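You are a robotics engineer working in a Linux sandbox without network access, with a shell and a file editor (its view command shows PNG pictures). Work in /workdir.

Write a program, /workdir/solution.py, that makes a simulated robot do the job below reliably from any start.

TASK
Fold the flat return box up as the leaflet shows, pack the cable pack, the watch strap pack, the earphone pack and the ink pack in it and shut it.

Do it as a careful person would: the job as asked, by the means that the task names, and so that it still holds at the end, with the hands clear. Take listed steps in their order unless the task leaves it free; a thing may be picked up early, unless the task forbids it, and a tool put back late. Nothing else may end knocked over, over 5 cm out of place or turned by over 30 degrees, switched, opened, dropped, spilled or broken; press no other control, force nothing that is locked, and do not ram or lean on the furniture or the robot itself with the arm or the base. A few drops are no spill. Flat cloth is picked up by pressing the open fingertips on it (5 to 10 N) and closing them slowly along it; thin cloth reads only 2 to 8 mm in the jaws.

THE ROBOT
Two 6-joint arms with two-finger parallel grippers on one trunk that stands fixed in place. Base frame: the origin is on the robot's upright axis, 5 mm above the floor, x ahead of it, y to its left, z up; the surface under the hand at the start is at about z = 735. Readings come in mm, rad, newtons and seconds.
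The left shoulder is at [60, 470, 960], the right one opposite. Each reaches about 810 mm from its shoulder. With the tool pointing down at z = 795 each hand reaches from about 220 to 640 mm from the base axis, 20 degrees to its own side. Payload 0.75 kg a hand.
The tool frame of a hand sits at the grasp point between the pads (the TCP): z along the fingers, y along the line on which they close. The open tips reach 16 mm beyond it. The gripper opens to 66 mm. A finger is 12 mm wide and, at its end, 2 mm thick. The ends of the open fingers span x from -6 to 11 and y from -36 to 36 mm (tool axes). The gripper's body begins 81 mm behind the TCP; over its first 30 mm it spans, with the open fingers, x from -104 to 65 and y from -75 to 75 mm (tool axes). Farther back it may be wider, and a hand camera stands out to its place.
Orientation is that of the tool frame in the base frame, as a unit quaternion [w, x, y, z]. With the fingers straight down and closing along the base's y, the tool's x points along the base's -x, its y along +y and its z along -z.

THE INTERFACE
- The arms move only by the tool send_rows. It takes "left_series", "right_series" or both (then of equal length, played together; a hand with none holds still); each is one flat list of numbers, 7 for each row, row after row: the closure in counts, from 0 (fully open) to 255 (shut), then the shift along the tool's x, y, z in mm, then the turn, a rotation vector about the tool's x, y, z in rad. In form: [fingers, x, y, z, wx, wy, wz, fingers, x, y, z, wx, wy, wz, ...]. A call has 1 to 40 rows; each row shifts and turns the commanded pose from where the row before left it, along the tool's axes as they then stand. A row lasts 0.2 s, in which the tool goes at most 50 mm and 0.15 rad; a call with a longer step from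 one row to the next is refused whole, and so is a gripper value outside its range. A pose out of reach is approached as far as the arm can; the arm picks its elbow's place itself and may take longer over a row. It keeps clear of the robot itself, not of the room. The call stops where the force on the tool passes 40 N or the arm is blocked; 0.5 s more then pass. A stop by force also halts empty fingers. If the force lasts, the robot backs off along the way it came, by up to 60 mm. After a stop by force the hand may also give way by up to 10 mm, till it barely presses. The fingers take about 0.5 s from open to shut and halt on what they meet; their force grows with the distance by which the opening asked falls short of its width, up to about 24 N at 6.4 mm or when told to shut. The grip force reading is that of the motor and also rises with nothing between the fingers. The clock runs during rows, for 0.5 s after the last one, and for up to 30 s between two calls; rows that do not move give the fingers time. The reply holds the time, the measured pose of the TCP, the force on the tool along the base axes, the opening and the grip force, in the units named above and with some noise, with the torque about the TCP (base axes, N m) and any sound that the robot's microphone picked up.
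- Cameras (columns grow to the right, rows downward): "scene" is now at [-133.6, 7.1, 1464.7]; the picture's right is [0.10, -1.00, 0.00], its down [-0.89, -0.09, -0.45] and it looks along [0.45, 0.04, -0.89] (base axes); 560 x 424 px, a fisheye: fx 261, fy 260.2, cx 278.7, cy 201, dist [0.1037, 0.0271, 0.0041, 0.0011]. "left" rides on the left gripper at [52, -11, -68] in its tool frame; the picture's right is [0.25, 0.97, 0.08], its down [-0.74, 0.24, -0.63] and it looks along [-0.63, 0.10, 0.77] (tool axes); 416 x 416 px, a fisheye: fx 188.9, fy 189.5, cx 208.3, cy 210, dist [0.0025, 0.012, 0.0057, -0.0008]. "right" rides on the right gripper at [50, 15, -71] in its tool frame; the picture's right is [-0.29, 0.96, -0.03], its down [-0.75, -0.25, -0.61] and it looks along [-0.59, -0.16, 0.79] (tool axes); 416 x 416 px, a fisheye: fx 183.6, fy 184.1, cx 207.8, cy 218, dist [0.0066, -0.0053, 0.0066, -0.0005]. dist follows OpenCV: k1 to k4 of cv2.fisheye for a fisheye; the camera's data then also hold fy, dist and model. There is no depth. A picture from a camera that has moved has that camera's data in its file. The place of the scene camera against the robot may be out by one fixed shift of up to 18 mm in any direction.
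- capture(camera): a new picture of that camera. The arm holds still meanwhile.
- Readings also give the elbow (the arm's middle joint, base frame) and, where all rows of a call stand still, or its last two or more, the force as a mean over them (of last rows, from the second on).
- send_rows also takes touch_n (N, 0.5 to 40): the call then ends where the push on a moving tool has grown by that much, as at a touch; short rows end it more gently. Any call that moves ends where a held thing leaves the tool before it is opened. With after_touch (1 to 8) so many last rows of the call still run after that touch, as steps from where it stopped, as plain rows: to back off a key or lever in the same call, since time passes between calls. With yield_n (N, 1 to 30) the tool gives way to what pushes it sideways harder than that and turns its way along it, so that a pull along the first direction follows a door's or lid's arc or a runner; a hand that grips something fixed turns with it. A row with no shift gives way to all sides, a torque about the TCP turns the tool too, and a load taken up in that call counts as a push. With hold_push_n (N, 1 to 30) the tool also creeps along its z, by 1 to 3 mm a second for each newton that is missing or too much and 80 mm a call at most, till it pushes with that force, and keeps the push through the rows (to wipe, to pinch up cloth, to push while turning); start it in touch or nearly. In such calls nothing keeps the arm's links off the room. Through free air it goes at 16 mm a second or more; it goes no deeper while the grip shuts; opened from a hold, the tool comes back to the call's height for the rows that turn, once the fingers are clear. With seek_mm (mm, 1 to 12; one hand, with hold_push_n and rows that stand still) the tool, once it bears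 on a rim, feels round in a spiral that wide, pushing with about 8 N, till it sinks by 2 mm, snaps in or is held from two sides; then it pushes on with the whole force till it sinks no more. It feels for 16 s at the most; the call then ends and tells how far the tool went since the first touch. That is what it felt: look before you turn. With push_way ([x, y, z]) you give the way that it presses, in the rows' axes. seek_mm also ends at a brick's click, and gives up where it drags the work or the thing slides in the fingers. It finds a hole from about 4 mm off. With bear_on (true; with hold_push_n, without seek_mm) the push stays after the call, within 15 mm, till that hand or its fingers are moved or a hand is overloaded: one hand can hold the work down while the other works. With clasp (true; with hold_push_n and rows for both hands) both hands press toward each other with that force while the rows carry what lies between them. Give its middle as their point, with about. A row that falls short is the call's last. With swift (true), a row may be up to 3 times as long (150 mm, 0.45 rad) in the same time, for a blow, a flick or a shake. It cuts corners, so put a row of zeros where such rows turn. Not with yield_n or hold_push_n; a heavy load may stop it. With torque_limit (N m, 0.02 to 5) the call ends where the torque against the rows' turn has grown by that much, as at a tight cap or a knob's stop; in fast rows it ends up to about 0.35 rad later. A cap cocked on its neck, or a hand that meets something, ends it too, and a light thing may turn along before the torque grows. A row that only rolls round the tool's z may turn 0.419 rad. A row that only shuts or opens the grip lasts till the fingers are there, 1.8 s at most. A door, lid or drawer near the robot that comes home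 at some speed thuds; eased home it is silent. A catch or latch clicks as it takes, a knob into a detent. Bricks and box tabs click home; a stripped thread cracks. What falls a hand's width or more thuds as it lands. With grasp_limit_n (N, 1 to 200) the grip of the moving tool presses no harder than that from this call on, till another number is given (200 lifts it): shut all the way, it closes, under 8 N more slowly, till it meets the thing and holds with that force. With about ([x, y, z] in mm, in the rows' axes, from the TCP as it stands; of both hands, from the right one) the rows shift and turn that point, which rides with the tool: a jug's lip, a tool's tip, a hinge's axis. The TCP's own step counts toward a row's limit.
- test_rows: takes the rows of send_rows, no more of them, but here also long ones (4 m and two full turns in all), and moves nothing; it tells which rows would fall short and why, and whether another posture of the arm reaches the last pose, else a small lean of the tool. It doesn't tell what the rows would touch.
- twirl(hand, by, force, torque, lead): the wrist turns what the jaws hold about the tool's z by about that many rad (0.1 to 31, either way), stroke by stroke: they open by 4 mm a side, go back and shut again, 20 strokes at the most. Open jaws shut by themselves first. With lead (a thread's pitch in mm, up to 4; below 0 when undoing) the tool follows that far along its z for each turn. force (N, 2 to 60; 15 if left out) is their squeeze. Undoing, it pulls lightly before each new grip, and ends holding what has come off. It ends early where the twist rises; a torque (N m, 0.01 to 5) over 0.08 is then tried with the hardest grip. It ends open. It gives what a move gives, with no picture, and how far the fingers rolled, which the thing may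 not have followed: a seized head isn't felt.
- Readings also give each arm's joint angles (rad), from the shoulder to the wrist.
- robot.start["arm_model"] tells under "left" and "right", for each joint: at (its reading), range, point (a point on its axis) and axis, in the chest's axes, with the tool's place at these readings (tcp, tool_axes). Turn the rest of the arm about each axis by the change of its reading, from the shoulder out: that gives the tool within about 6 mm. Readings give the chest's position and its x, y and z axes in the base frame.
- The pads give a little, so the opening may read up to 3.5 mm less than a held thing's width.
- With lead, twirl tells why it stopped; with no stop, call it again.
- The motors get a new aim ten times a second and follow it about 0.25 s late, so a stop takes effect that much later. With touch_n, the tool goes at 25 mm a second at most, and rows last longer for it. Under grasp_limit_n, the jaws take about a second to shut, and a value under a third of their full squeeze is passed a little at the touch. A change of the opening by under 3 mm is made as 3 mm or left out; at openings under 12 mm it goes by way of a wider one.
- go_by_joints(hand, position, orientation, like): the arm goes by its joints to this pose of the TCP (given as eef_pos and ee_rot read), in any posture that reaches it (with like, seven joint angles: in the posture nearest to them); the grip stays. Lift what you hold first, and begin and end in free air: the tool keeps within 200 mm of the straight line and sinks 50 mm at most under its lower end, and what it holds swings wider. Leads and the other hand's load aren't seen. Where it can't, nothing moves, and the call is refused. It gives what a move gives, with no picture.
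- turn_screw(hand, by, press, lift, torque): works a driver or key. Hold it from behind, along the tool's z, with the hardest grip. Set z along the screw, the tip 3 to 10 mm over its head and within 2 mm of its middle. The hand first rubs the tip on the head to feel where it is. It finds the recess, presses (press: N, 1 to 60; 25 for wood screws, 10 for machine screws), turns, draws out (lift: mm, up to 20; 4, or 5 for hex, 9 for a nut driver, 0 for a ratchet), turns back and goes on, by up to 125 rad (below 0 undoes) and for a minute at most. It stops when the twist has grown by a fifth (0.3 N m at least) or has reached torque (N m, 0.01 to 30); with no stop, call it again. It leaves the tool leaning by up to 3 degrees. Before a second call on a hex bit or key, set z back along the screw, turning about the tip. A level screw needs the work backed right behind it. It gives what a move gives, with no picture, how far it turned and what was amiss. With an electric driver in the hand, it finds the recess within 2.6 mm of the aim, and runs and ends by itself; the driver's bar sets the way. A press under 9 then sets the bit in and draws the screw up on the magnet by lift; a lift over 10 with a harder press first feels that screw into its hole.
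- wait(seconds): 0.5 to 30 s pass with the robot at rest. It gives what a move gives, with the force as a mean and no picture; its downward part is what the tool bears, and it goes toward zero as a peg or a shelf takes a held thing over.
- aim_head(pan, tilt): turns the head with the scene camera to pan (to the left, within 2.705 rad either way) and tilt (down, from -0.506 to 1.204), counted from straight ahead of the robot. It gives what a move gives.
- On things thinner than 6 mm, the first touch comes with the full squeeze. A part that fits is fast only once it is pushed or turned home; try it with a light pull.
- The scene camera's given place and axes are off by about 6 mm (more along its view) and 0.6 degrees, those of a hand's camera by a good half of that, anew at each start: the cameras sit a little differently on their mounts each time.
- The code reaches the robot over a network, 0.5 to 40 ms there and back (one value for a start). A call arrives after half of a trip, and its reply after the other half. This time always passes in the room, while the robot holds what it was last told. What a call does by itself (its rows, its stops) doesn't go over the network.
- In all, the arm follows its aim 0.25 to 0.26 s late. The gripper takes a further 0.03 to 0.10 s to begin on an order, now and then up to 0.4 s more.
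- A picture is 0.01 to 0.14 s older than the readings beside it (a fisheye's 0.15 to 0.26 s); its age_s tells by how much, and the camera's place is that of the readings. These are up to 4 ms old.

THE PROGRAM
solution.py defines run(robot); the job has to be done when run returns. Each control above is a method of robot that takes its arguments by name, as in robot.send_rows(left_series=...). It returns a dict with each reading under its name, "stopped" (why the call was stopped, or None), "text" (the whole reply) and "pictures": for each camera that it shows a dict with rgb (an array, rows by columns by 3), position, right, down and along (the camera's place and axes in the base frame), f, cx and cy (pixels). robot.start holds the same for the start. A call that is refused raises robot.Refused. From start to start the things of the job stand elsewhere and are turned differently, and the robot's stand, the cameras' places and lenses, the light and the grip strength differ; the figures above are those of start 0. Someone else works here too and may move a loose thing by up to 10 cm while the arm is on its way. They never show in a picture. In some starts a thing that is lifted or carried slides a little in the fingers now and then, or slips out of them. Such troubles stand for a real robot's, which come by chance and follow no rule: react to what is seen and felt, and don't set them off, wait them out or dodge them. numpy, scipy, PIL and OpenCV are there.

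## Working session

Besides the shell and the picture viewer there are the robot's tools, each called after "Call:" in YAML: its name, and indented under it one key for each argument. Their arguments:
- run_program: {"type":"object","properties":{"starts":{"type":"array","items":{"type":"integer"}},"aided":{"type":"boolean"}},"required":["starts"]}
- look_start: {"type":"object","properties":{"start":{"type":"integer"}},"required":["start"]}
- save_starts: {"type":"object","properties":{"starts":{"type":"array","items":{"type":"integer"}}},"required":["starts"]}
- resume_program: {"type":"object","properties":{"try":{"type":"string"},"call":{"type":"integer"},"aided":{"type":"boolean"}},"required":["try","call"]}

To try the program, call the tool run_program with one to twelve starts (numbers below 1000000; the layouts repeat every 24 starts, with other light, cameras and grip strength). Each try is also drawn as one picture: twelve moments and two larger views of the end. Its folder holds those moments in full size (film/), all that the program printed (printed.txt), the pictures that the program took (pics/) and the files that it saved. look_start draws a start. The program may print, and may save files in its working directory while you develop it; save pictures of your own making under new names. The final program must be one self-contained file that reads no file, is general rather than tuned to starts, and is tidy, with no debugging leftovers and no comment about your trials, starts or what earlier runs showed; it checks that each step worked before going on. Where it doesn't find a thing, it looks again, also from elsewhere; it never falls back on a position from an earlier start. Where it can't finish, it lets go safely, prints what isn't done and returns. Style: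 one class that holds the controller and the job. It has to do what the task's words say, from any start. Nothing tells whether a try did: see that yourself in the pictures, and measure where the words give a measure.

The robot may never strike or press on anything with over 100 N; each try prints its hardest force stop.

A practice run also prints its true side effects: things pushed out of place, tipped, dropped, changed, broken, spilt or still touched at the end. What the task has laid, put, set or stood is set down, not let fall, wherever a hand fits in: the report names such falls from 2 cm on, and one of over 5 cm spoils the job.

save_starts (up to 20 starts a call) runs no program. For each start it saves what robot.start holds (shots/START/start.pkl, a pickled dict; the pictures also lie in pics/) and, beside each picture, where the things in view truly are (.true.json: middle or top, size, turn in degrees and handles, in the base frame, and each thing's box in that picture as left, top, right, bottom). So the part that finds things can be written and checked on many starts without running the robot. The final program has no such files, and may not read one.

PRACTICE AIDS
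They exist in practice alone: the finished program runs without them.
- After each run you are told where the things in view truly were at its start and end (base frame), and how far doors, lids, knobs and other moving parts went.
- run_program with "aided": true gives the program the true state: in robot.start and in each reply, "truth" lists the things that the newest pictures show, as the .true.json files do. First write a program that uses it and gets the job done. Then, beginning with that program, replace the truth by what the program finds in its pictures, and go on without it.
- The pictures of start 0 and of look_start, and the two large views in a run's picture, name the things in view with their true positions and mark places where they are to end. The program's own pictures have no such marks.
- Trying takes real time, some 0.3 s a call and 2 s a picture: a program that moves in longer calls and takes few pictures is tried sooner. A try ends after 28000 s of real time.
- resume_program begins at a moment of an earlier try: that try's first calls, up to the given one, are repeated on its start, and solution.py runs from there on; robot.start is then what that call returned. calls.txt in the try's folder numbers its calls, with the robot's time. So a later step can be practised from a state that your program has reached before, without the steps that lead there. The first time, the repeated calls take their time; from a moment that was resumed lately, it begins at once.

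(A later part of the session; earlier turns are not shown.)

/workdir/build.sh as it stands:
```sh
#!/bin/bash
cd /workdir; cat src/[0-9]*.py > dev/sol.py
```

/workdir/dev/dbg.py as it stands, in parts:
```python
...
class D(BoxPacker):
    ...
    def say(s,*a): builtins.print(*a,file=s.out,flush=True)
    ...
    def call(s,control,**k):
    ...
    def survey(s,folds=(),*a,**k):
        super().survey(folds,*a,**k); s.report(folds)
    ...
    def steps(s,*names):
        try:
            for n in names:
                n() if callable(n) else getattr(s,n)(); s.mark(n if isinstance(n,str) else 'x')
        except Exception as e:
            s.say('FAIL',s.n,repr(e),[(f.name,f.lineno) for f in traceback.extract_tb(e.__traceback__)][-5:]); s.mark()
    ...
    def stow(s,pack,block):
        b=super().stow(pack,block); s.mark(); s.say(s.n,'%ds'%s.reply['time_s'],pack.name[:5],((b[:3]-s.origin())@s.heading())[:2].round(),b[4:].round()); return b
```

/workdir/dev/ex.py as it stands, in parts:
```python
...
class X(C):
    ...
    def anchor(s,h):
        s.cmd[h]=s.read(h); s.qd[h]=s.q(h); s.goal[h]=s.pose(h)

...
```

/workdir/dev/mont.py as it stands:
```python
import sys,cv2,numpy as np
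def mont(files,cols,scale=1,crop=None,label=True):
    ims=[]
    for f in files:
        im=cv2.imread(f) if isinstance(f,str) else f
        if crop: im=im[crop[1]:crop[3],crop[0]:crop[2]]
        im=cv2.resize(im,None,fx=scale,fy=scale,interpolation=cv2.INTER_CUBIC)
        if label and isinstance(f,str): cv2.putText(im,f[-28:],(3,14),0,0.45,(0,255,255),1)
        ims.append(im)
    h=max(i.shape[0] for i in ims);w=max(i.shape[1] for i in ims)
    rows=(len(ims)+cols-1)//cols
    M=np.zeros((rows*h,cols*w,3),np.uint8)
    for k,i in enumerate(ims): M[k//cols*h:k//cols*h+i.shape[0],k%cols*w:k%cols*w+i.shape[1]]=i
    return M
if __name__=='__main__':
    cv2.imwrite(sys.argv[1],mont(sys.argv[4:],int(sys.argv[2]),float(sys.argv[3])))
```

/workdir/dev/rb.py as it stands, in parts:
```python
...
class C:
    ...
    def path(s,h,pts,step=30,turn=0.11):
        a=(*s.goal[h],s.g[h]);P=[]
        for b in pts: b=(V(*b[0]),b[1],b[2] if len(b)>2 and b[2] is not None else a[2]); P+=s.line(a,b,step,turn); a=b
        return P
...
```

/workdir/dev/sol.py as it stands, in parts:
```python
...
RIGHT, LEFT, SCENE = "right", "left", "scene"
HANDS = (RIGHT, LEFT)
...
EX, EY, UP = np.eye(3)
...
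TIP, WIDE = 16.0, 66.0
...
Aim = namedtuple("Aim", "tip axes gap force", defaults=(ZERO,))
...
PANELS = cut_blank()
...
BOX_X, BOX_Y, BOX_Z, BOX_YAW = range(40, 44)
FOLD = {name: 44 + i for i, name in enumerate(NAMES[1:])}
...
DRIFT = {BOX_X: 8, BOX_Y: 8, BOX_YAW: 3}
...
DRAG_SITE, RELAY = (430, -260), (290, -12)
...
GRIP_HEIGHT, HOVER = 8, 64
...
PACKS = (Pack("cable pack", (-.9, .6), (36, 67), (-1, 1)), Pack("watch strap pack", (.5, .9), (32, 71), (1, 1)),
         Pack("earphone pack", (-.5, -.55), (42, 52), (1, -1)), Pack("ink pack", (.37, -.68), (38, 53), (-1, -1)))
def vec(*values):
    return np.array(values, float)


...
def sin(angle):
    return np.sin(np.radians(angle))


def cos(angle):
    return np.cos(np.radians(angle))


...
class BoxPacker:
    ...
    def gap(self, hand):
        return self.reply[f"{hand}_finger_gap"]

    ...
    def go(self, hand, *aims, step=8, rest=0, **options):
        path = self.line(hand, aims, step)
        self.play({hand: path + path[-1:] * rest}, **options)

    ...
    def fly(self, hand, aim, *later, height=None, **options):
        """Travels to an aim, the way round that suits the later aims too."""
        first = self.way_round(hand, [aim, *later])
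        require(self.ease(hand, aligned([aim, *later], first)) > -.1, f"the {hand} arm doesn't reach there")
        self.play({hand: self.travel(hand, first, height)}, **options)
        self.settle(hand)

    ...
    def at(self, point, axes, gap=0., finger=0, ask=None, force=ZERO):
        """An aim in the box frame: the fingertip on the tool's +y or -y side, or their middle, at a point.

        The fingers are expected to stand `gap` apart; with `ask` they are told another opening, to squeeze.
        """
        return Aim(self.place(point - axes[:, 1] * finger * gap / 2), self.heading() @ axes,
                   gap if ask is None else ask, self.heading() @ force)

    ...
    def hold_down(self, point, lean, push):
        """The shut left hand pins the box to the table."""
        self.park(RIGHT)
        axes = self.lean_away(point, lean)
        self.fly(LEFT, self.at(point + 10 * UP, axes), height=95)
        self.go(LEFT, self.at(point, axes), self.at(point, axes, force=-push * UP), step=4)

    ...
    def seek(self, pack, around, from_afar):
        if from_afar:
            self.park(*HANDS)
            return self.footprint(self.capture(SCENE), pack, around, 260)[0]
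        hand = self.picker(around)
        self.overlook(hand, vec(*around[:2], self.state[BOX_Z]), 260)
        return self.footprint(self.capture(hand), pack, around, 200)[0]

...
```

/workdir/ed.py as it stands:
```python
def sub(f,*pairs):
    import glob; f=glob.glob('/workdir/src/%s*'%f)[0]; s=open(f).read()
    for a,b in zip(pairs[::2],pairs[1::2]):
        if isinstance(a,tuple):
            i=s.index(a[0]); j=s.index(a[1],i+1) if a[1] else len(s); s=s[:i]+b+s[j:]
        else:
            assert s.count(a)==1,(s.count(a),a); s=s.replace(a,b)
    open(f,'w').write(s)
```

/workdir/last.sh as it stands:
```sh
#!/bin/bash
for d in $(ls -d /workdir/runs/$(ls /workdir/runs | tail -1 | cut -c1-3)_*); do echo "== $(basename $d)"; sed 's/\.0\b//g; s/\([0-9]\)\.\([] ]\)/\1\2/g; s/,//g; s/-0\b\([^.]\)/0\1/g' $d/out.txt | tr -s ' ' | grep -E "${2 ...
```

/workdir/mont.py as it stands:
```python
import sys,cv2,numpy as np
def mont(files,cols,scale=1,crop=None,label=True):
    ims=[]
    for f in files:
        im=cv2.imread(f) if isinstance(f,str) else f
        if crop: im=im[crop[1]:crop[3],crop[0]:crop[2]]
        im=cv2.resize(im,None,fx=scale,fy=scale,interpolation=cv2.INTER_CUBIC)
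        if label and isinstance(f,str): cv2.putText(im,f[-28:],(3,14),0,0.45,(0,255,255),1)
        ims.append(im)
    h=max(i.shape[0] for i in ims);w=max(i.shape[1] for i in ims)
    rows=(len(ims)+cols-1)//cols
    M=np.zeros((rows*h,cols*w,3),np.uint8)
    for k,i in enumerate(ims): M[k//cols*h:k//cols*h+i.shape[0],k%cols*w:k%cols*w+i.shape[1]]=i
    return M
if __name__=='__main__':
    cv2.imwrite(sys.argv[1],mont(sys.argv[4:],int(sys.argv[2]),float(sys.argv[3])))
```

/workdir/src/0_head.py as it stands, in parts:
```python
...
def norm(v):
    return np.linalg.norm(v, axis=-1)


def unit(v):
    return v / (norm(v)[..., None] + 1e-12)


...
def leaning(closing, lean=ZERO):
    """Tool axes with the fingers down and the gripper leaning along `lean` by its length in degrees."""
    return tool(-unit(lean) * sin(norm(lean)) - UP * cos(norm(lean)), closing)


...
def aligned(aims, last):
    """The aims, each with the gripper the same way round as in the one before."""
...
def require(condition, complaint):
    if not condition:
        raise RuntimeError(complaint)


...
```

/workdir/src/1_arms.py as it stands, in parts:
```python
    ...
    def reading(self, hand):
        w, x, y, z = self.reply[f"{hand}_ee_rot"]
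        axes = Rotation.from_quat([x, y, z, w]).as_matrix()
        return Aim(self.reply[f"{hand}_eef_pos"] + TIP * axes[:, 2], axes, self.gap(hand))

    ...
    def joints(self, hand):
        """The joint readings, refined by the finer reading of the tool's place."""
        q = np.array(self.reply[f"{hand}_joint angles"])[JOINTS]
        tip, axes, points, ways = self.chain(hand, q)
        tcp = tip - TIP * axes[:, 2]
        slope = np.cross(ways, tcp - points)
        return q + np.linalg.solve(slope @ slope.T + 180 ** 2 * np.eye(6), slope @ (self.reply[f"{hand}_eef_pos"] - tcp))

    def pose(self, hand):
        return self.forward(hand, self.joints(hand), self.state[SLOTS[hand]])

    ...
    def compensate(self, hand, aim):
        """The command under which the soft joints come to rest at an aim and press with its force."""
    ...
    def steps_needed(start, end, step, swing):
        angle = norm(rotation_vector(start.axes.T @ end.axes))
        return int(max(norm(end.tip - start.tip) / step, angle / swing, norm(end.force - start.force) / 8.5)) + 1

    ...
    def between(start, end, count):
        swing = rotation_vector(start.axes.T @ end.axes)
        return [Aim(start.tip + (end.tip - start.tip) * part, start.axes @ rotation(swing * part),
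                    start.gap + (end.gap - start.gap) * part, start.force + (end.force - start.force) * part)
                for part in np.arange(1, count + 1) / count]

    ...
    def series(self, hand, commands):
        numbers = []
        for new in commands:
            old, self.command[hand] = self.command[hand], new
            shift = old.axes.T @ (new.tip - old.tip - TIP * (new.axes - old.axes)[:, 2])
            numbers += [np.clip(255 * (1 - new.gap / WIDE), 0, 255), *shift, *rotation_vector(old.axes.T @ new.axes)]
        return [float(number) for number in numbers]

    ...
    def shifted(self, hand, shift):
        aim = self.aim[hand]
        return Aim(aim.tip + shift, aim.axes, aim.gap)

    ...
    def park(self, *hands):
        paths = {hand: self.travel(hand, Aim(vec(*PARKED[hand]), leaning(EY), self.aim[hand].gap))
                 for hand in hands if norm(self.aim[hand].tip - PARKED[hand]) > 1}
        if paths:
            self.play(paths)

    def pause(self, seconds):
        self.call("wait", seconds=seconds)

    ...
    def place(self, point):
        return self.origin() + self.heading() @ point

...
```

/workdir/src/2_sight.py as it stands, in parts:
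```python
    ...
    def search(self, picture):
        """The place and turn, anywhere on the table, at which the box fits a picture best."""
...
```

Call:
resume_program:
  try: "103_start25"
  call: 337
  aided: true

```text
start 25: the program ran to its end; ended at 790 s after 32 calls; force stops 1, the hardest at 40 N; side effects: goods tray was pushed out of place; flat box roll is still touched; picture: runs/104_start25/film.png
truly, at the start (base frame, mm): flat return box middle [343.0, -191.0, 744.0], turned -106.0 degrees; cable pack middle [370.0, 57.0, 756.0], turned -146.0 degrees; flat return box inside top [345.0, -192.0, 745.0], turned -106.0 degrees; watch strap pack middle [375.0, 141.0, 756.0], turned -53.0 degrees; earphone pack middle [481.0, 36.0, 756.0], turned -149.0 degrees; ink pack middle [484.0, 135.0, 756.0], turned -168.0 degrees; goods tray middle [422.0, 88.0, 748.0], turned 82.0 degrees; flat return box left side middle [373.0, -86.0, 744.0], turned to 0.0 degrees (shut 90.0, open 0.0); flat return box left front ear middle [282.0, -61.0, 744.0], turned to -0.0 degrees (shut 90.0, open 0.0); flat return box front wall middle [255.0, -166.0, 744.0], turned to -0.0 degrees (shut 90.0, open 0.0); flat return box wall top middle [230.0, -159.0, 744.0], turned to -0.0 degrees (shut 90.0, open 0.0); flat return box inner wall middle [205.0, -153.0, 744.0], turned to -0.0 degrees (shut 90.0, open 0.0); flat return box left back ear middle [460.0, -111.0, 744.0], turned to 0.0 degrees (shut 90.0, open 0.0); flat return box back wall middle [431.0, -216.0, 744.0], turned to -0.0 degrees (shut 90.0, open 0.0); flat return box right side middle [314.0, -296.0, 744.0], turned to 0.0 degrees (shut 90.0, open 0.0); flat return box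 right front ear middle [223.0, -271.0, 744.0], turned to -0.0 degrees (shut 90.0, open 0.0)
truly, at the end (base frame, mm): flat return box middle [320.0, -162.0, 744.0], turned -167.0 degrees; cable pack middle [287.0, 100.0, 756.0], turned -145.0 degrees; flat return box inside top [320.0, -164.0, 746.0], turned -167.0 degrees; watch strap pack middle [291.0, 183.0, 756.0], turned -52.0 degrees; earphone pack middle [398.0, 80.0, 756.0], turned -148.0 degrees; ink pack middle [400.0, 179.0, 756.0], turned -167.0 degrees; flat return box wall top middle [304.0, -98.0, 790.0], turned to 80.2 degrees (shut 90.0, open 0.0); flat return box front wall middle [304.0, -95.0, 767.0], turned to 89.4 degrees (shut 90.0, open 0.0); flat return box inner wall middle [305.0, -102.0, 768.0], turned to 98.7 degrees (shut 90.0, open 0.0); flat return box left front ear middle [361.0, -85.0, 767.0], turned to 89.6 degrees (shut 90.0, open 0.0); flat return box left side middle [404.0, -142.0, 767.0], turned to 89.2 degrees (shut 90.0, open 0.0); flat return box right side middle [235.0, -183.0, 767.0], turned to 88.9 degrees (shut 90.0, open 0.0); flat return box right lid wing middle [274.0, -321.0, 829.0], turned to 93.6 degrees (shut 90.0, open 0.0); flat return box left back ear middle [395.0, -213.0, 767.0], turned to 88.6 degrees (shut 90.0, open 0.0); flat return box right back ear middle [275.0, -241.0, 767.0], turned to 89.0 degrees (shut 90.0, open 0.0); flat return box lid middle [355.0, -311.0, 815.0], turned to 0.5 degrees (shut 90.0, open 0.0)
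truly, parts that move: flat return box left side turns from 90 (shut) to 0 (open) degrees: 0 at the start, 0 to 143.5 on the way, 89.2 at the end; flat return box left front ear turns from 90 (shut) to 0 (open) degrees: -0 at the start, -16.1 to 152 on the way, 89.6 at the end; flat return box front wall turns from 90 (shut) to 0 (open) degrees: -0 at the start, -0 to 90.7 on the way, 89.4 at the end; flat return box wall top turns from 90 (shut) to 0 (open) degrees: -0 at the start, -1 to 87 on the way, 80.2 at the end; flat return box inner wall turns from 90 (shut) to 0 (open) degrees: -0 at the start, -0.1 to 125.4 on the way, 98.7 at the end; flat return box left back ear turns from 90 (shut) to 0 (open) degrees: 0 at the start, -16.5 to 153.2 on the way, 88.6 at the end; flat return box back wall turns from 90 (shut) to 0 (open) degrees: -0 at the start, -2.2 to 81 on the way, 38.4 at the end; flat return box right side turns from 90 (shut) to 0 (open) degrees: 0 at the start, 0 to 144.8 on the way, 88.9 at the end
```

```bash
cd /workdir && ./last.sh 100
```

```text
== 104_start25
MARK 337 x 754
 338 squeeze r [-85.6 245.3 138.8] e [0 2 1] g 52.9 0 F [0 1 2] bw? lid0 lw66 [ 327 -162 -161.8]
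 341 squeeze r [-84.7 226 122.3] e [1 4 3] g 52.9 0 F [-2 4 3] bw? lid0 lw66 [ 327 -161 -161.8]
 342 squeeze r [-84.3 196.4 103.4] e [ 1 -3 2] g 52.9 0 F [-1 1 1] bw? lid0 lw66 [ 327 -160 -161.5]
 343 squeeze r [-85.4 177.3 85.5] e [ 0 -1 2] g 52.9 0 F [-1 0 1] bw? lid1 lw66 [ 327 -160 -161.5]
 344 squeeze r [-86 172 90.7] e [-1 -1 1] g 52.9 0 F [-4 1 -2] bw? lid1 lw66 [ 327 -160 -161.5]
 345 squeeze r [-85.2 167.5 97.8] e [-2 0 2] g 52.9 0 F [-1 1 -2] bw? lid1 lw66 [ 327 -160 -161.5]
 346 squeeze r [-83.1 165.2 100.6] e [-2 0 2] g 49.7 0 F [-4 1 -2] bw? lid1 lw66 [ 327 -160 -161.5]
 347 squeeze r [-79.3 163.6 101.8] e [-1 -1 2] g 46.8 0 F [-6 0 -3] bw? lid1 lw77 [ 327 -160 -161.5]
 348 squeeze r [-77.1 162.5 102.9] e [-2 -1 2] g 43.2 1 F [-7 0 -2] bw? lid1 lw91 [ 326 -160 -161.8]
 349 squeeze r [-74.4 162.4 104.3] e [-3 -1 3] g 37.8 1 F [-7 1 -2] bw? lid1 lw96 [ 325 -161 -162.9]
 350 squeeze r [-71.9 163.7 104.5] e [-4 0 4] g 32.4 1 F [-7 2 -2] bw? lid1 lw98 [ 323 -162 -164.6]
 351 squeeze r [-69.4 165.3 104.2] e [-5 1 4] g 26.6 0 F [-6 1 0] bw? lid1 lw98 [ 321 -162 -165.6]
 352 squeeze r [-65.5 168 102.3] e [-3 3 4] g 20.5 2 F [-7 3 -1] bw? lid0 lw112 [ 320 -163 -166.3]
 >> 353 squeeze stopped in row 2 (right hand): LEFT
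 353 squeeze r [-63.1 169.9 100.6] e [-3 3 4] g 12.6 7 F [0 0 0] bw? lid-3 lw135 [ 320 -163 -166.6]
 354 squeeze r [-63.1 169.9 100.4] e [-3 3 4] g 12.2 6 F [-2 3 -1] bw? lid-3 lw135 [ 320 -163 -166.6]
 354 squeeze l [ 2.2 -69.8 48.6] e [ 1 -6 1] g 0 24 F [ 0 0 19] bw? lid-3 lw135 [ 320 -163 -166.6]
 355 squeeze r [-62.9 173.3 96.6] e [-3 4 2] g 3.2 33 F [2 2 0] bw? lid-4 lw172 [ 320 -163 -166.6]
 356 squeeze r [-62.9 173.3 96.6] e [-3 4 2] g 3.2 33 F [ 2 1 0] bw? lid-4 lw172 [ 320 -163 -166.3]
 357 squeeze r [-62.9 173.3 96.6] e [-3 4 2] g 3.2 33 F [2 1 0] bw? lid-4 lw172 [ 320 -163 -166.3]
 358 squeeze r [-63.4 171 96.8] e [-2 2 3] g 16.9 2 F [3 0 2] bw? lid-1 lw122 [ 320 -163 -166.7]
 359 squeeze r [-65.5 168.1 97.8] e [-2 0 2] g 22.7 1 F [ 4 -1 1] bw? lid0 lw105 [ 320 -163 -166.7]
 360 squeeze r [-68.5 165.5 99.3] e [-1 -1 2] g 31 1 F [ 3 0 1] bw? lid0 lw96 [ 320 -163 -166.7]
 361 squeeze r [-73.4 165.5 99.4] e [-2 -1 2] g 38.5 0 F [ 4 0 1] bw? lid0 lw96 [ 320 -163 -166.4]
 362 squeeze r [-76.8 165.9 98.9] e [0 -1 2] g 44.6 0 F [ 4 -1 1] bw? lid0 lw96 [ 320 -162 -166.4]
 363 squeeze r [-81.2 167.1 96.4] e [0 -2 2] g 50.8 0 F [ 3 -1 1] bw? lid0 lw96 [ 320 -162 -166.7]
 364 squeeze r [-84.1 174 89 ] e [-1 -1 2] g 50.8 0 F [ 4 -1 1] bw? lid0 lw96 [ 320 -162 -166.7]
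 365 squeeze r [-84.4 202.4 113.3] e [-2 0 3] g 50.8 0 F [ 0 0 -2] bw? lid0 lw96 [ 320 -162 -166.7]
 366 squeeze r [-84.8 230.6 136.7] e [-2 0 4] g 50.8 0 F [0 0 -2] bw? lid? lw96 [ 320 -162 -166.7]
 367 squeeze r [-83.9 243.9 148.4] e [-1 0 4] g 50.8 0 F [0 0 -3] bw? lid? lw96 [ 320 -162 -166.7]
369 789s [ 320 -162 -166] e -1 -2 1 168/0 lfe=82(90) rbe=96(89) lw=97
MARK 369 x 789
```

```bash
cd /workdir && python mont.py /tmp/a.jpg 3 0.75 runs/103_start31/p0520_right.jpg runs/103_start31/p0538_right.jpg runs/103_start31/p0493_right.jpg
```

```text
(no output)
```

View /tmp/a.jpg

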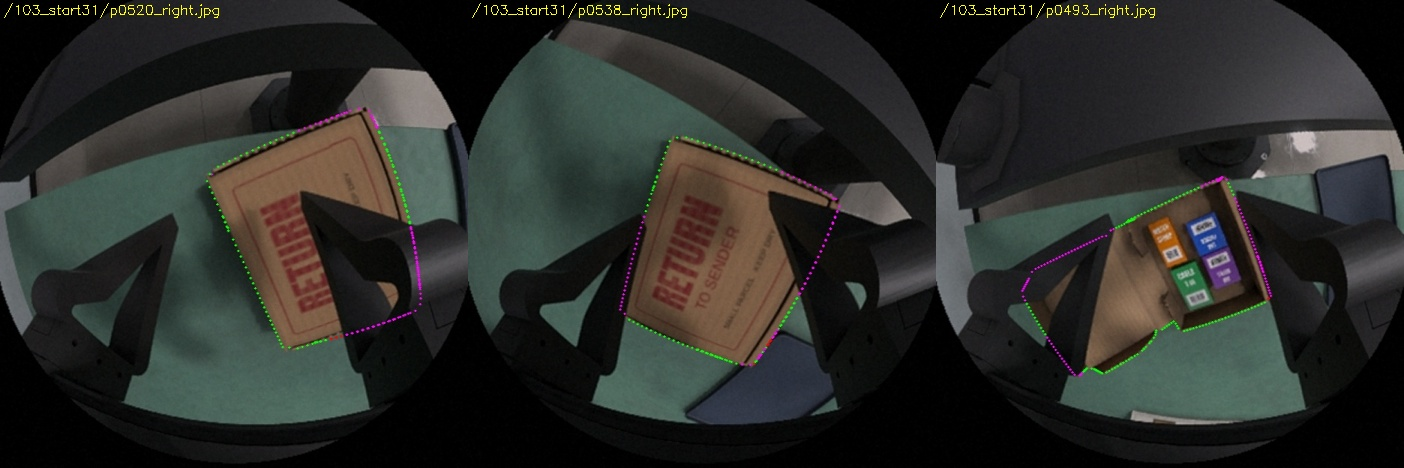

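```bash
cd /workdir && python - <<'E'
from ed import sub
sub(0,'(290, -12)','(330, -5)','GRIP_HEIGHT, HOVER = 8, 64','GRIP_HEIGHT, HOVER = 8, 68')
sub(1,'''            if not reply["stopped"]:
''','''            if not reply["stopped"]:
                for hand in re.findall(r"(\\w+) hand out of reach", reply["text"]):
                    self.anchor(hand)
''','''    def play(self''','''    def anchor(self, hand):
        """Commands an arm to where it is, for a pose out of reach leaves its command unknown."""
        self.command[hand] = self.reading(hand)._replace(gap=self.command[hand].gap)
        with suppress(self.robot.Refused):
            self.call("go_by_joints", hand=hand, position=self.reply[f"{hand}_eef_pos"],
                      orientation=self.reply[f"{hand}_ee_rot"], like=self.reply[f"{hand}_joint angles"])

    def play(self''')
sub(2,'''        for slot in (*DRIFT, *FOLD.values()):
            self.doubt[slot, slot] += spreads.get(slot, 1.5 if abs(self.state[slot]) > 5 else .3) ** 2
''','''        self.doubt[BOX_YAW + 1:] = self.doubt[:, BOX_YAW + 1:] = 0
        for slot in (*DRIFT, *FOLD.values()):
            self.doubt[slot, slot] += spreads.get(slot, .8 if abs(self.state[slot]) > 5 else .3) ** 2
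''')
sub(3,'tries=3, others=()):','tries=3, others=(), focus=None):','self.survey(expected, PANELS[name].hinge * (0, .5, 0))','self.survey(expected, PANELS[name].hinge * (0, .5, 0) if focus is None else focus)',
'''        front = vec(0, -65.7, 48)
''','','''        self.hold_down(front, 45, 16)
        self.survey()''','''        self.hold_down(vec(0, -65.7, 48), 45, 16)
        self.survey()''','self.hold_down(front, 45, 16)','self.hold_down(vec(0, 15, 2.5), 42, 24)',
'span = vec(30 * cos(angle) + 1.5 * sin(angle) + 6 * sin(lean), 30 * sin(angle)','span = vec(32 * cos(angle) + 1.5 * sin(angle) + 6 * sin(lean), 32 * sin(angle)')
sub(4,'''far from the shoulder, the gripper leans back."""''','''it leans where it is far out or close to the trunk."""''',
'np.clip((norm(back) - 570) / 3.5, 0, 25) * unit(back)','np.clip((norm(back) - 575) / 3.5, 0, 20) * unit(back) + np.clip((245 - block[0]) / 1.8, 0, 20) * EX',
'clearness < .06','clearness < .05','clearness > .12','clearness > .09',
'block[:2] = self.pose(hand)[0][:2]','block = self.seek(pack, self.pose(hand)[0], False)','vec(RELAY[0] + 70, RELAY[1] + 130)','vec(*RELAY) + (30, 120)',
'''        self.pause(8)

''','''        self.pause(8)

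    def press_shut(self):
        """Presses the lid's edge and the double wall beside it flush."""
        def pressed(height, push=0):
            return self.at(vec(0, -64, height), leaning(EX), WIDE, force=-push * UP)

        self.fly(RIGHT, pressed(60))
        self.go(RIGHT, pressed(49), pressed(48, 26), step=4, rest=10, pressing=True)
        self.go(RIGHT, pressed(49), pressed(60))

''','''others={"back wall": 88, "flap": 88})''','''others={"back wall": 88, "flap": 88}, focus=130 * EY)
        self.press_shut()''')
sub(5,'self.survey({"back wall": 88, "lid": 91})','self.survey({"lid": 91}, 130 * EY)')
sub(4,'''            self.go(RIGHT, *aims)
''','''            self.go(RIGHT, *aims)
            self.state[BOX_X:BOX_YAW] = self.place(overlap * EY)
''')
E
./build.sh; cat > solution.py <<'E'
import sys; sys.path.insert(0,'/workdir/dev')
from dbg import *
def run(robot):
    c=D(robot,('103_start28',441)); c.verbose=['press_shut']; c.watch=['back wall','lid','wall top','inner wall']
    def t():
        c.anchor(RIGHT); c.say(c.reply['text'][-300:]); c.park(RIGHT); c.say(c.pose(RIGHT)[0]-c.aim[RIGHT].tip); c.go(LEFT,c.shifted(LEFT,5*UP)); c.say(c.pose(LEFT)[0]-c.aim[LEFT].tip)
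        c.stow(PACKS[2],c.seek(PACKS[2],vec(290,-12,0),False)); sol.PACKS=PACKS[3:]
    c.steps(t,'pack_all','shut','finish')
E
```

```text
(no output)
```

Call:
resume_program:
  try: "103_start28"
  call: 441
  aided: true

```text
start 28: the program ran to its end; ended at 940 s after 3 calls; force stops 0; side effects: none; picture: runs/105_start28/film.png
truly, at the start (base frame, mm): flat return box middle [315.0, -120.0, 736.0], turned -89.0 degrees; cable pack middle [302.0, 94.0, 747.0], turned -144.0 degrees; flat return box inside top [317.0, -120.0, 737.0], turned -89.0 degrees; watch strap pack middle [304.0, 173.0, 747.0], turned -143.0 degrees; earphone pack middle [401.0, 97.0, 748.0], turned 105.0 degrees; ink pack middle [412.0, 186.0, 748.0], turned 105.0 degrees; goods tray middle [359.0, 134.0, 740.0], turned 91.0 degrees; flat return box back wall middle [407.0, -118.0, 736.0], turned to -0.0 degrees (shut 90.0, open 0.0); flat return box right side middle [317.0, -229.0, 736.0], turned to 0.0 degrees (shut 90.0, open 0.0); flat return box front wall middle [223.0, -121.0, 736.0], turned to -0.0 degrees (shut 90.0, open 0.0); flat return box left side middle [314.0, -11.0, 736.0], turned to 0.0 degrees (shut 90.0, open 0.0); flat return box wall top middle [198.0, -122.0, 736.0], turned to -0.0 degrees (shut 90.0, open 0.0); flat return box right back ear middle [408.0, -227.0, 736.0], turned to 0.0 degrees (shut 90.0, open 0.0); flat return box right front ear middle [223.0, -230.0, 736.0], turned to -0.0 degrees (shut 90.0, open 0.0); flat return box left back ear middle [405.0, -10.0, 736.0], turned to 0.0 degrees (shut 90.0, open 0.0); flat return box inner wall middle [172.0, -122.0, 736.0], turned to 0.0 degrees (shut 90.0,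 open 0.0)
truly, at the end (base frame, mm): flat return box middle [319.0, -166.0, 736.0], turned -167.0 degrees; cable pack middle [362.0, -187.0, 746.0], turned 103.0 degrees; flat return box inside top [320.0, -168.0, 737.0], turned -167.0 degrees; watch strap pack middle [290.0, -207.0, 746.0], turned 103.0 degrees; earphone pack middle [210.0, -54.0, 744.0], turned 1.0 degrees; ink pack middle [412.0, 186.0, 748.0], turned 105.0 degrees; flat return box right front ear middle [248.0, -114.0, 759.0], turned to 89.6 degrees (shut 90.0, open 0.0); flat return box wall top middle [305.0, -102.0, 782.0], turned to 79.4 degrees (shut 90.0, open 0.0); flat return box front wall middle [304.0, -98.0, 759.0], turned to 89.5 degrees (shut 90.0, open 0.0); flat return box inner wall middle [306.0, -105.0, 760.0], turned to 99.5 degrees (shut 90.0, open 0.0); flat return box right side middle [235.0, -185.0, 759.0], turned to 89.6 degrees (shut 90.0, open 0.0); flat return box left front ear middle [362.0, -89.0, 759.0], turned to 89.6 degrees (shut 90.0, open 0.0); flat return box right back ear middle [274.0, -246.0, 758.0], turned to 85.1 degrees (shut 90.0, open 0.0); flat return box left side middle [404.0, -147.0, 759.0], turned to 89.1 degrees (shut 90.0, open 0.0); goods tray middle [359.0, 134.0, 740.0], turned 91.0 degrees; flat return box back wall middle [338.0, -251.0, 750.0], turned to 38.0 degrees (shut 90.0, open 0.0)
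truly, parts that move: flat return box back wall turns from 90 (shut) to 0 (open) degrees: -0 at the start, -0.9 to 80.3 on the way, 38 at the end; flat return box right side turns from 90 (shut) to 0 (open) degrees: 0 at the start, 0 to 147.5 on the way, 89.6 at the end; flat return box front wall turns from 90 (shut) to 0 (open) degrees: -0 at the start, -0.1 to 90.7 on the way, 89.5 at the end; flat return box left side turns from 90 (shut) to 0 (open) degrees: 0 at the start, 0 to 144 on the way, 89.1 at the end; flat return box wall top turns from 90 (shut) to 0 (open) degrees: -0 at the start, -0 to 86.9 on the way, 79.4 at the end; flat return box right back ear turns from 90 (shut) to 0 (open) degrees: 0 at the start, -27.7 to 152.7 on the way, 85.1 at the end; flat return box right front ear turns from 90 (shut) to 0 (open) degrees: -0 at the start, -27.2 to 153.5 on the way, 89.6 at the end; flat return box left back ear turns from 90 (shut) to 0 (open) degrees: 0 at the start, -17.9 to 153.9 on the way, 86.1 at the end
```

```bash
cd /workdir && ./last.sh 100 | cut -c1-200
```

```text
== 105_start28
ue: [0.02 0.02 0]
right_finger_gap: 64.2
right_finger_force: 0.2
right_joint angles: [1.197 0.48 0 1.571 -0.012 1.082 -0.443]
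right_elbow: [130 -292.1 1198.9]
chest position: [0 0 959.9]
chest axes: [[1 0 0] [0 1 0] [0 0 1]]
head pan tilt: [-0.3 1]
 >> 443 park right hand out of reach approached as far as the arm can: row 1 (row 1: the arm would meet the robot's body; short by 7 mm and 
FAIL 444 RuntimeError('the right hand fell short of its aim') [('t' 6) ('park' 497) ('play' 37) ('play' 448) ('require' 253)]
```

```bash
cd /workdir && cat > solution.py <<'E'
import sys; sys.path.insert(0,'/workdir/dev')
from dbg import *
def run(robot):
    c=D(robot,('103_start28',441))
    def mv(*shifts):
        A=c.reading(RIGHT).axes; p=np.array(c.reply['right_eef_pos'])
        r=robot.send_rows(right_series=[float(x) for s in shifts for x in(0,*(vec(*s)@A),0,0,0)]); c.reply=r
        c.say(shifts,'->',r['right_eef_pos']-p,r['stopped'],[l for l in r['text'].split('\n') if 'reach' in l])
    mv((0,0,25),(0,0,25),(40,0,0),(40,0,0))
    mv((0,0,0))
    mv((40,0,0),(40,0,0))
    mv(*[(-45,0,0)]*6,*[(45,0,0)]*3)
    mv(*[(45,0,20)]*2)
    mv(*[(45,0,0)]*9,*[(-45,0,0)]*9)
E
```

```text
(no output)
```

Call:
resume_program:
  try: "103_start28"
  call: 441

```text
start 28: the program ran to its end; ended at 946 s after 6 calls; force stops 0; side effects: none; picture: runs/106_start28/film.png
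truly, at the start (base frame, mm): flat return box middle [315.0, -120.0, 736.0], turned -89.0 degrees; cable pack middle [302.0, 94.0, 747.0], turned -144.0 degrees; flat return box inside top [317.0, -120.0, 737.0], turned -89.0 degrees; watch strap pack middle [304.0, 173.0, 747.0], turned -143.0 degrees; earphone pack middle [401.0, 97.0, 748.0], turned 105.0 degrees; ink pack middle [412.0, 186.0, 748.0], turned 105.0 degrees; goods tray middle [359.0, 134.0, 740.0], turned 91.0 degrees; flat return box back wall middle [407.0, -118.0, 736.0], turned to -0.0 degrees (shut 90.0, open 0.0); flat return box right side middle [317.0, -229.0, 736.0], turned to 0.0 degrees (shut 90.0, open 0.0); flat return box front wall middle [223.0, -121.0, 736.0], turned to -0.0 degrees (shut 90.0, open 0.0); flat return box left side middle [314.0, -11.0, 736.0], turned to 0.0 degrees (shut 90.0, open 0.0); flat return box wall top middle [198.0, -122.0, 736.0], turned to -0.0 degrees (shut 90.0, open 0.0); flat return box right back ear middle [408.0, -227.0, 736.0], turned to 0.0 degrees (shut 90.0, open 0.0); flat return box right front ear middle [223.0, -230.0, 736.0], turned to -0.0 degrees (shut 90.0, open 0.0); flat return box left back ear middle [405.0, -10.0, 736.0], turned to 0.0 degrees (shut 90.0, open 0.0); flat return box inner wall middle [172.0, -122.0, 736.0], turned to 0.0 degrees (shut 90.0, open 0.0)
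truly, at the end (base frame, mm): flat return box middle [319.0, -166.0, 736.0], turned -167.0 degrees; cable pack middle [362.0, -187.0, 746.0], turned 103.0 degrees; flat return box inside top [320.0, -168.0, 737.0], turned -167.0 degrees; watch strap pack middle [290.0, -207.0, 746.0], turned 103.0 degrees; earphone pack middle [210.0, -54.0, 744.0], turned 1.0 degrees; ink pack middle [412.0, 186.0, 748.0], turned 105.0 degrees; flat return box left side middle [404.0, -147.0, 759.0], turned to 89.1 degrees (shut 90.0, open 0.0); flat return box wall top middle [305.0, -102.0, 782.0], turned to 79.4 degrees (shut 90.0, open 0.0); flat return box inner wall middle [306.0, -105.0, 760.0], turned to 99.5 degrees (shut 90.0, open 0.0); flat return box front wall middle [304.0, -98.0, 759.0], turned to 89.5 degrees (shut 90.0, open 0.0); goods tray middle [359.0, 134.0, 740.0], turned 91.0 degrees; flat return box left back ear middle [394.0, -218.0, 759.0], turned to 86.1 degrees (shut 90.0, open 0.0); flat return box left lid wing middle [431.0, -292.0, 818.0], turned to 89.9 degrees (shut 90.0, open 0.0); flat return box back wall middle [338.0, -251.0, 750.0], turned to 38.0 degrees (shut 90.0, open 0.0); leaflet middle [745.0, -98.0, 867.0], turned -88.0 degrees; flat return box right side middle [235.0, -185.0, 759.0], turned to 89.6 degrees (shut 90.0, open 0.0)
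truly, parts that move: flat return box back wall turns from 90 (shut) to 0 (open) degrees: -0 at the start, -0 to 38 on the way, 38 at the end; flat return box right side turns from 90 (shut) to 0 (open) degrees: 0 at the start, 0 to 89.6 on the way, 89.6 at the end; flat return box front wall turns from 90 (shut) to 0 (open) degrees: -0 at the start, -0 to 89.5 on the way, 89.5 at the end; flat return box left side turns from 90 (shut) to 0 (open) degrees: 0 at the start, 0 to 89.1 on the way, 89.1 at the end; flat return box wall top turns from 90 (shut) to 0 (open) degrees: -0 at the start, -0 to 79.4 on the way, 79.4 at the end; flat return box right back ear turns from 90 (shut) to 0 (open) degrees: 0 at the start, 0 to 85.1 on the way, 85.1 at the end; flat return box right front ear turns from 90 (shut) to 0 (open) degrees: -0 at the start, -0 to 89.6 on the way, 89.6 at the end; flat return box left back ear turns from 90 (shut) to 0 (open) degrees: 0 at the start, 0 to 86.1 on the way, 86.1 at the end
```

```bash
cd /workdir && ./last.sh 100 | cut -c1-600
```

```text
== 106_start28
((0 0 25) (0 0 25) (40 0 0) (40 0 0)) -> [82.8 0.2 63.5] None []
((0 0 0)) -> [-0.2 0.4 0.4] None []
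((40 0 0) (40 0 0)) -> [80 -0.7 -1.4] None []
((-45 0 0) (-45 0 0) (-45 0 0) (-45 0 0) (-45 0 0) (-45 0 0) (45 0 0) (45 0 0) (45 0 0)) -> [-134.2 -0.8 -0.2] None []
((45 0 20) (45 0 20)) -> [90.3 -0.2 38.8] None []
((45 0 0) (45 0 0) (45 0 0) (45 0 0) (45 0 0) (45 0 0) (45 0 0) (45 0 0) (45 0 0) (-45 0 0) (-45 0 0) (-45 0 0) (-45 0 0) (-45 0 0) (-45 0 0) (-45 0 0) (-45 0 0) (-45 0 0)) -> [101.8 3 5.5] None ['right hand out of reach approached as far as the arm can: row 3 (row 3: the arm is stretched; short by 34 mm and 0 rad)']
```

```bash
cd /workdir && python - <<'E'
from ed import sub
sub(1,('    def anchor(self','    def go(self'),'''    def anchor(self, hand):
        """Commands an arm to where it is, for a pose out of reach leaves its command unknown."""
        with suppress(self.robot.Refused):
            self.call("go_by_joints", hand=hand, position=self.reply[f"{hand}_eef_pos"],
                      orientation=self.reply[f"{hand}_ee_rot"], like=self.reply[f"{hand}_joint angles"])

    def send(self, todo, holding, options):
        """Sends rows of commands, and tells what kept the hands from ending them, if anything.

        Card that gives way in the jaws stops a call like a lost load, so the rows are taken up again,
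        unless the opening is now less than that of what the hand was `holding`.
        """
        stops = 0
        while all(todo.values()):
            rows = {hand: [self.command[hand]] for hand in todo}
            for commands in zip(*todo.values()):
                pairs = list(zip(rows.values(), commands))
                parts = max(self.steps_needed(done[-1], new, 46, .148) for done, new in pairs)
                for done, new in pairs:
                    done += self.between(done[-1], new, parts)
            reply = self.call("send_rows", **options,
                              **{f"{hand}_series": self.series(hand, rows[hand][1:41]) for hand in rows})
            if not reply["stopped"] and "out of reach" not in reply["text"]:
                todo = {hand: rows[hand][41:] for hand in rows}
                continue
            for hand in () if reply["stopped"] else HANDS:
                self.anchor(hand)
            stops += 1
            row = re.search(r"row (\\d+)", reply["text"])
            todo = {hand: done[int(row[1]) + 1 if row else 41:] or done[-1:] for hand, done in rows.items()}
            todo = {hand: todo.get(hand, [self.command[hand]] * max(map(len, todo.values()))) for hand in HANDS}
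            self.command = {hand: self.reading(hand)._replace(gap=todo[hand][0].gap) for hand in HANDS}
            if reply["stopped"] and "left the tool" not in reply["text"]:
                return "a hand ran into something"
            if any(self.gap(hand) < least for hand, least in holding.items()):
                return "it slipped from the fingers"
            if stops > 8:
                return "a hand doesn't get where it should"
        return None

    def play(self, paths, holding=-1, pressing=False, **options):
        """Plays a path of aims for one hand or both; only `pressing` may end short of it."""
        count = max(map(len, paths.values()))
        todo = {hand: [self.compensate(hand, aim) for aim in aligned(path + path[-1:] * count, self.aim[hand])[:count]]
                for hand, path in paths.items()}
        complaint = self.send(todo, dict.fromkeys(paths, holding), options)
        if complaint or any(norm(self.pose(hand)[0] - self.aim[hand].tip) > 30 for hand in paths):
            for hand in paths:
                self.wanted[hand], self.aim[hand] = self.joints(hand), Aim(*self.pose(hand), self.command[hand].gap)
            require(pressing, complaint or "a hand is held back")

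''')
E
./build.sh; cat > solution.py <<'E'
import sys; sys.path.insert(0,'/workdir/dev')
from dbg import *
def run(robot):
    c=D(robot,('103_start28',441)); c.verbose=['press_shut']; c.watch=['back wall','lid','wall top','inner wall']
    def t():
        c.anchor(RIGHT); c.park(RIGHT); c.say(c.pose(RIGHT)[0]-c.aim[RIGHT].tip); c.go(LEFT,c.shifted(LEFT,5*UP)); c.say(c.pose(LEFT)[0]-c.aim[LEFT].tip)
        c.stow(PACKS[2],c.seek(PACKS[2],vec(290,-12,0),False)); sol.PACKS=PACKS[3:]
    c.steps(t,'pack_all','shut','finish')
E
```

```text
(no output)
```

Call:
resume_program:
  try: "103_start28"
  call: 441
  aided: true

```text
start 28: the program ran to its end; ended at 945 s after 2 calls; force stops 0; side effects: none; picture: runs/107_start28/film.png
truly, at the start (base frame, mm): flat return box middle [315.0, -120.0, 736.0], turned -89.0 degrees; cable pack middle [302.0, 94.0, 747.0], turned -144.0 degrees; flat return box inside top [317.0, -120.0, 737.0], turned -89.0 degrees; watch strap pack middle [304.0, 173.0, 747.0], turned -143.0 degrees; earphone pack middle [401.0, 97.0, 748.0], turned 105.0 degrees; ink pack middle [412.0, 186.0, 748.0], turned 105.0 degrees; goods tray middle [359.0, 134.0, 740.0], turned 91.0 degrees; flat return box back wall middle [407.0, -118.0, 736.0], turned to -0.0 degrees (shut 90.0, open 0.0); flat return box right side middle [317.0, -229.0, 736.0], turned to 0.0 degrees (shut 90.0, open 0.0); flat return box front wall middle [223.0, -121.0, 736.0], turned to -0.0 degrees (shut 90.0, open 0.0); flat return box left side middle [314.0, -11.0, 736.0], turned to 0.0 degrees (shut 90.0, open 0.0); flat return box wall top middle [198.0, -122.0, 736.0], turned to -0.0 degrees (shut 90.0, open 0.0); flat return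 box right back ear middle [408.0, -227.0, 736.0], turned to 0.0 degrees (shut 90.0, open 0.0); flat return box right front ear middle [223.0, -230.0, 736.0], turned to -0.0 degrees (shut 90.0, open 0.0); flat return box left back ear middle [405.0, -10.0, 736.0], turned to 0.0 degrees (shut 90.0, open 0.0); flat return box inner wall middle [172.0, -122.0, 736.0], turned to 0.0 degrees (shut 90.0, open 0.0)
truly, at the end (base frame, mm): flat return box middle [319.0, -166.0, 736.0], turned -167.0 degrees; cable pack middle [362.0, -187.0, 746.0], turned 103.0 degrees; flat return box inside top [320.0, -168.0, 737.0], turned -167.0 degrees; watch strap pack middle [290.0, -207.0, 746.0], turned 103.0 degrees; earphone pack middle [210.0, -54.0, 744.0], turned 1.0 degrees; ink pack middle [412.0, 186.0, 748.0], turned 105.0 degrees; flat return box lid flap middle [363.0, -361.0, 860.0], turned to 69.6 degrees (shut 90.0, open 0.0); flat return box right lid wing middle [272.0, -327.0, 818.0], turned to 92.6 degrees (shut 90.0, open 0.0); flat return box lid middle [353.0, -318.0, 803.0], turned to -0.1 degrees (shut 90.0, open 0.0); flat return box left lid wing middle [431.0, -292.0, 818.0], turned to 89.9 degrees (shut 90.0, open 0.0); goods tray middle [359.0, 134.0, 740.0], turned 91.0 degrees; flat return box back wall middle [338.0, -251.0, 750.0], turned to 38.0 degrees (shut 90.0, open 0.0); flat return box right back ear middle [274.0, -246.0, 758.0], turned to 85.1 degrees (shut 90.0, open 0.0); red t-shirt middle [546.0, 411.0, 771.0], its own corners (two of the hem, then the upper outer ends) [[478.0, 413.0, 740.0], [540.0, 411.0, 740.0], [586.0, 323.0, 740.0], [485.0, 469.0, 739.0]], the middle of its top edge [650.0, 394.0, 740.0], 19% lying open; flat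 return box left back ear middle [394.0, -218.0, 759.0], turned to 86.1 degrees (shut 90.0, open 0.0); returns basket middle [555.0, 403.0, 766.0], turned -86.0 degrees
truly, parts that move: flat return box back wall turns from 90 (shut) to 0 (open) degrees: -0 at the start, -0 to 38 on the way, 38 at the end; flat return box right side turns from 90 (shut) to 0 (open) degrees: 0 at the start, 0 to 89.6 on the way, 89.6 at the end; flat return box front wall turns from 90 (shut) to 0 (open) degrees: -0 at the start, -0 to 89.5 on the way, 89.5 at the end; flat return box left side turns from 90 (shut) to 0 (open) degrees: 0 at the start, 0 to 89.1 on the way, 89.1 at the end; flat return box wall top turns from 90 (shut) to 0 (open) degrees: -0 at the start, -0 to 79.4 on the way, 79.4 at the end; flat return box right back ear turns from 90 (shut) to 0 (open) degrees: 0 at the start, 0 to 85.1 on the way, 85.1 at the end; flat return box right front ear turns from 90 (shut) to 0 (open) degrees: -0 at the start, -0 to 89.6 on the way, 89.6 at the end; flat return box left back ear turns from 90 (shut) to 0 (open) degrees: 0 at the start, 0 to 86.1 on the way, 86.1 at the end
```

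```bash
cd /workdir && ./last.sh 100 | cut -c1-200
```

```text
== 107_start28
FAIL 443 RuntimeError('a hand is held back') [('t' 6) ('park' 503) ('play' 37) ('play' 454) ('require' 253)]
```

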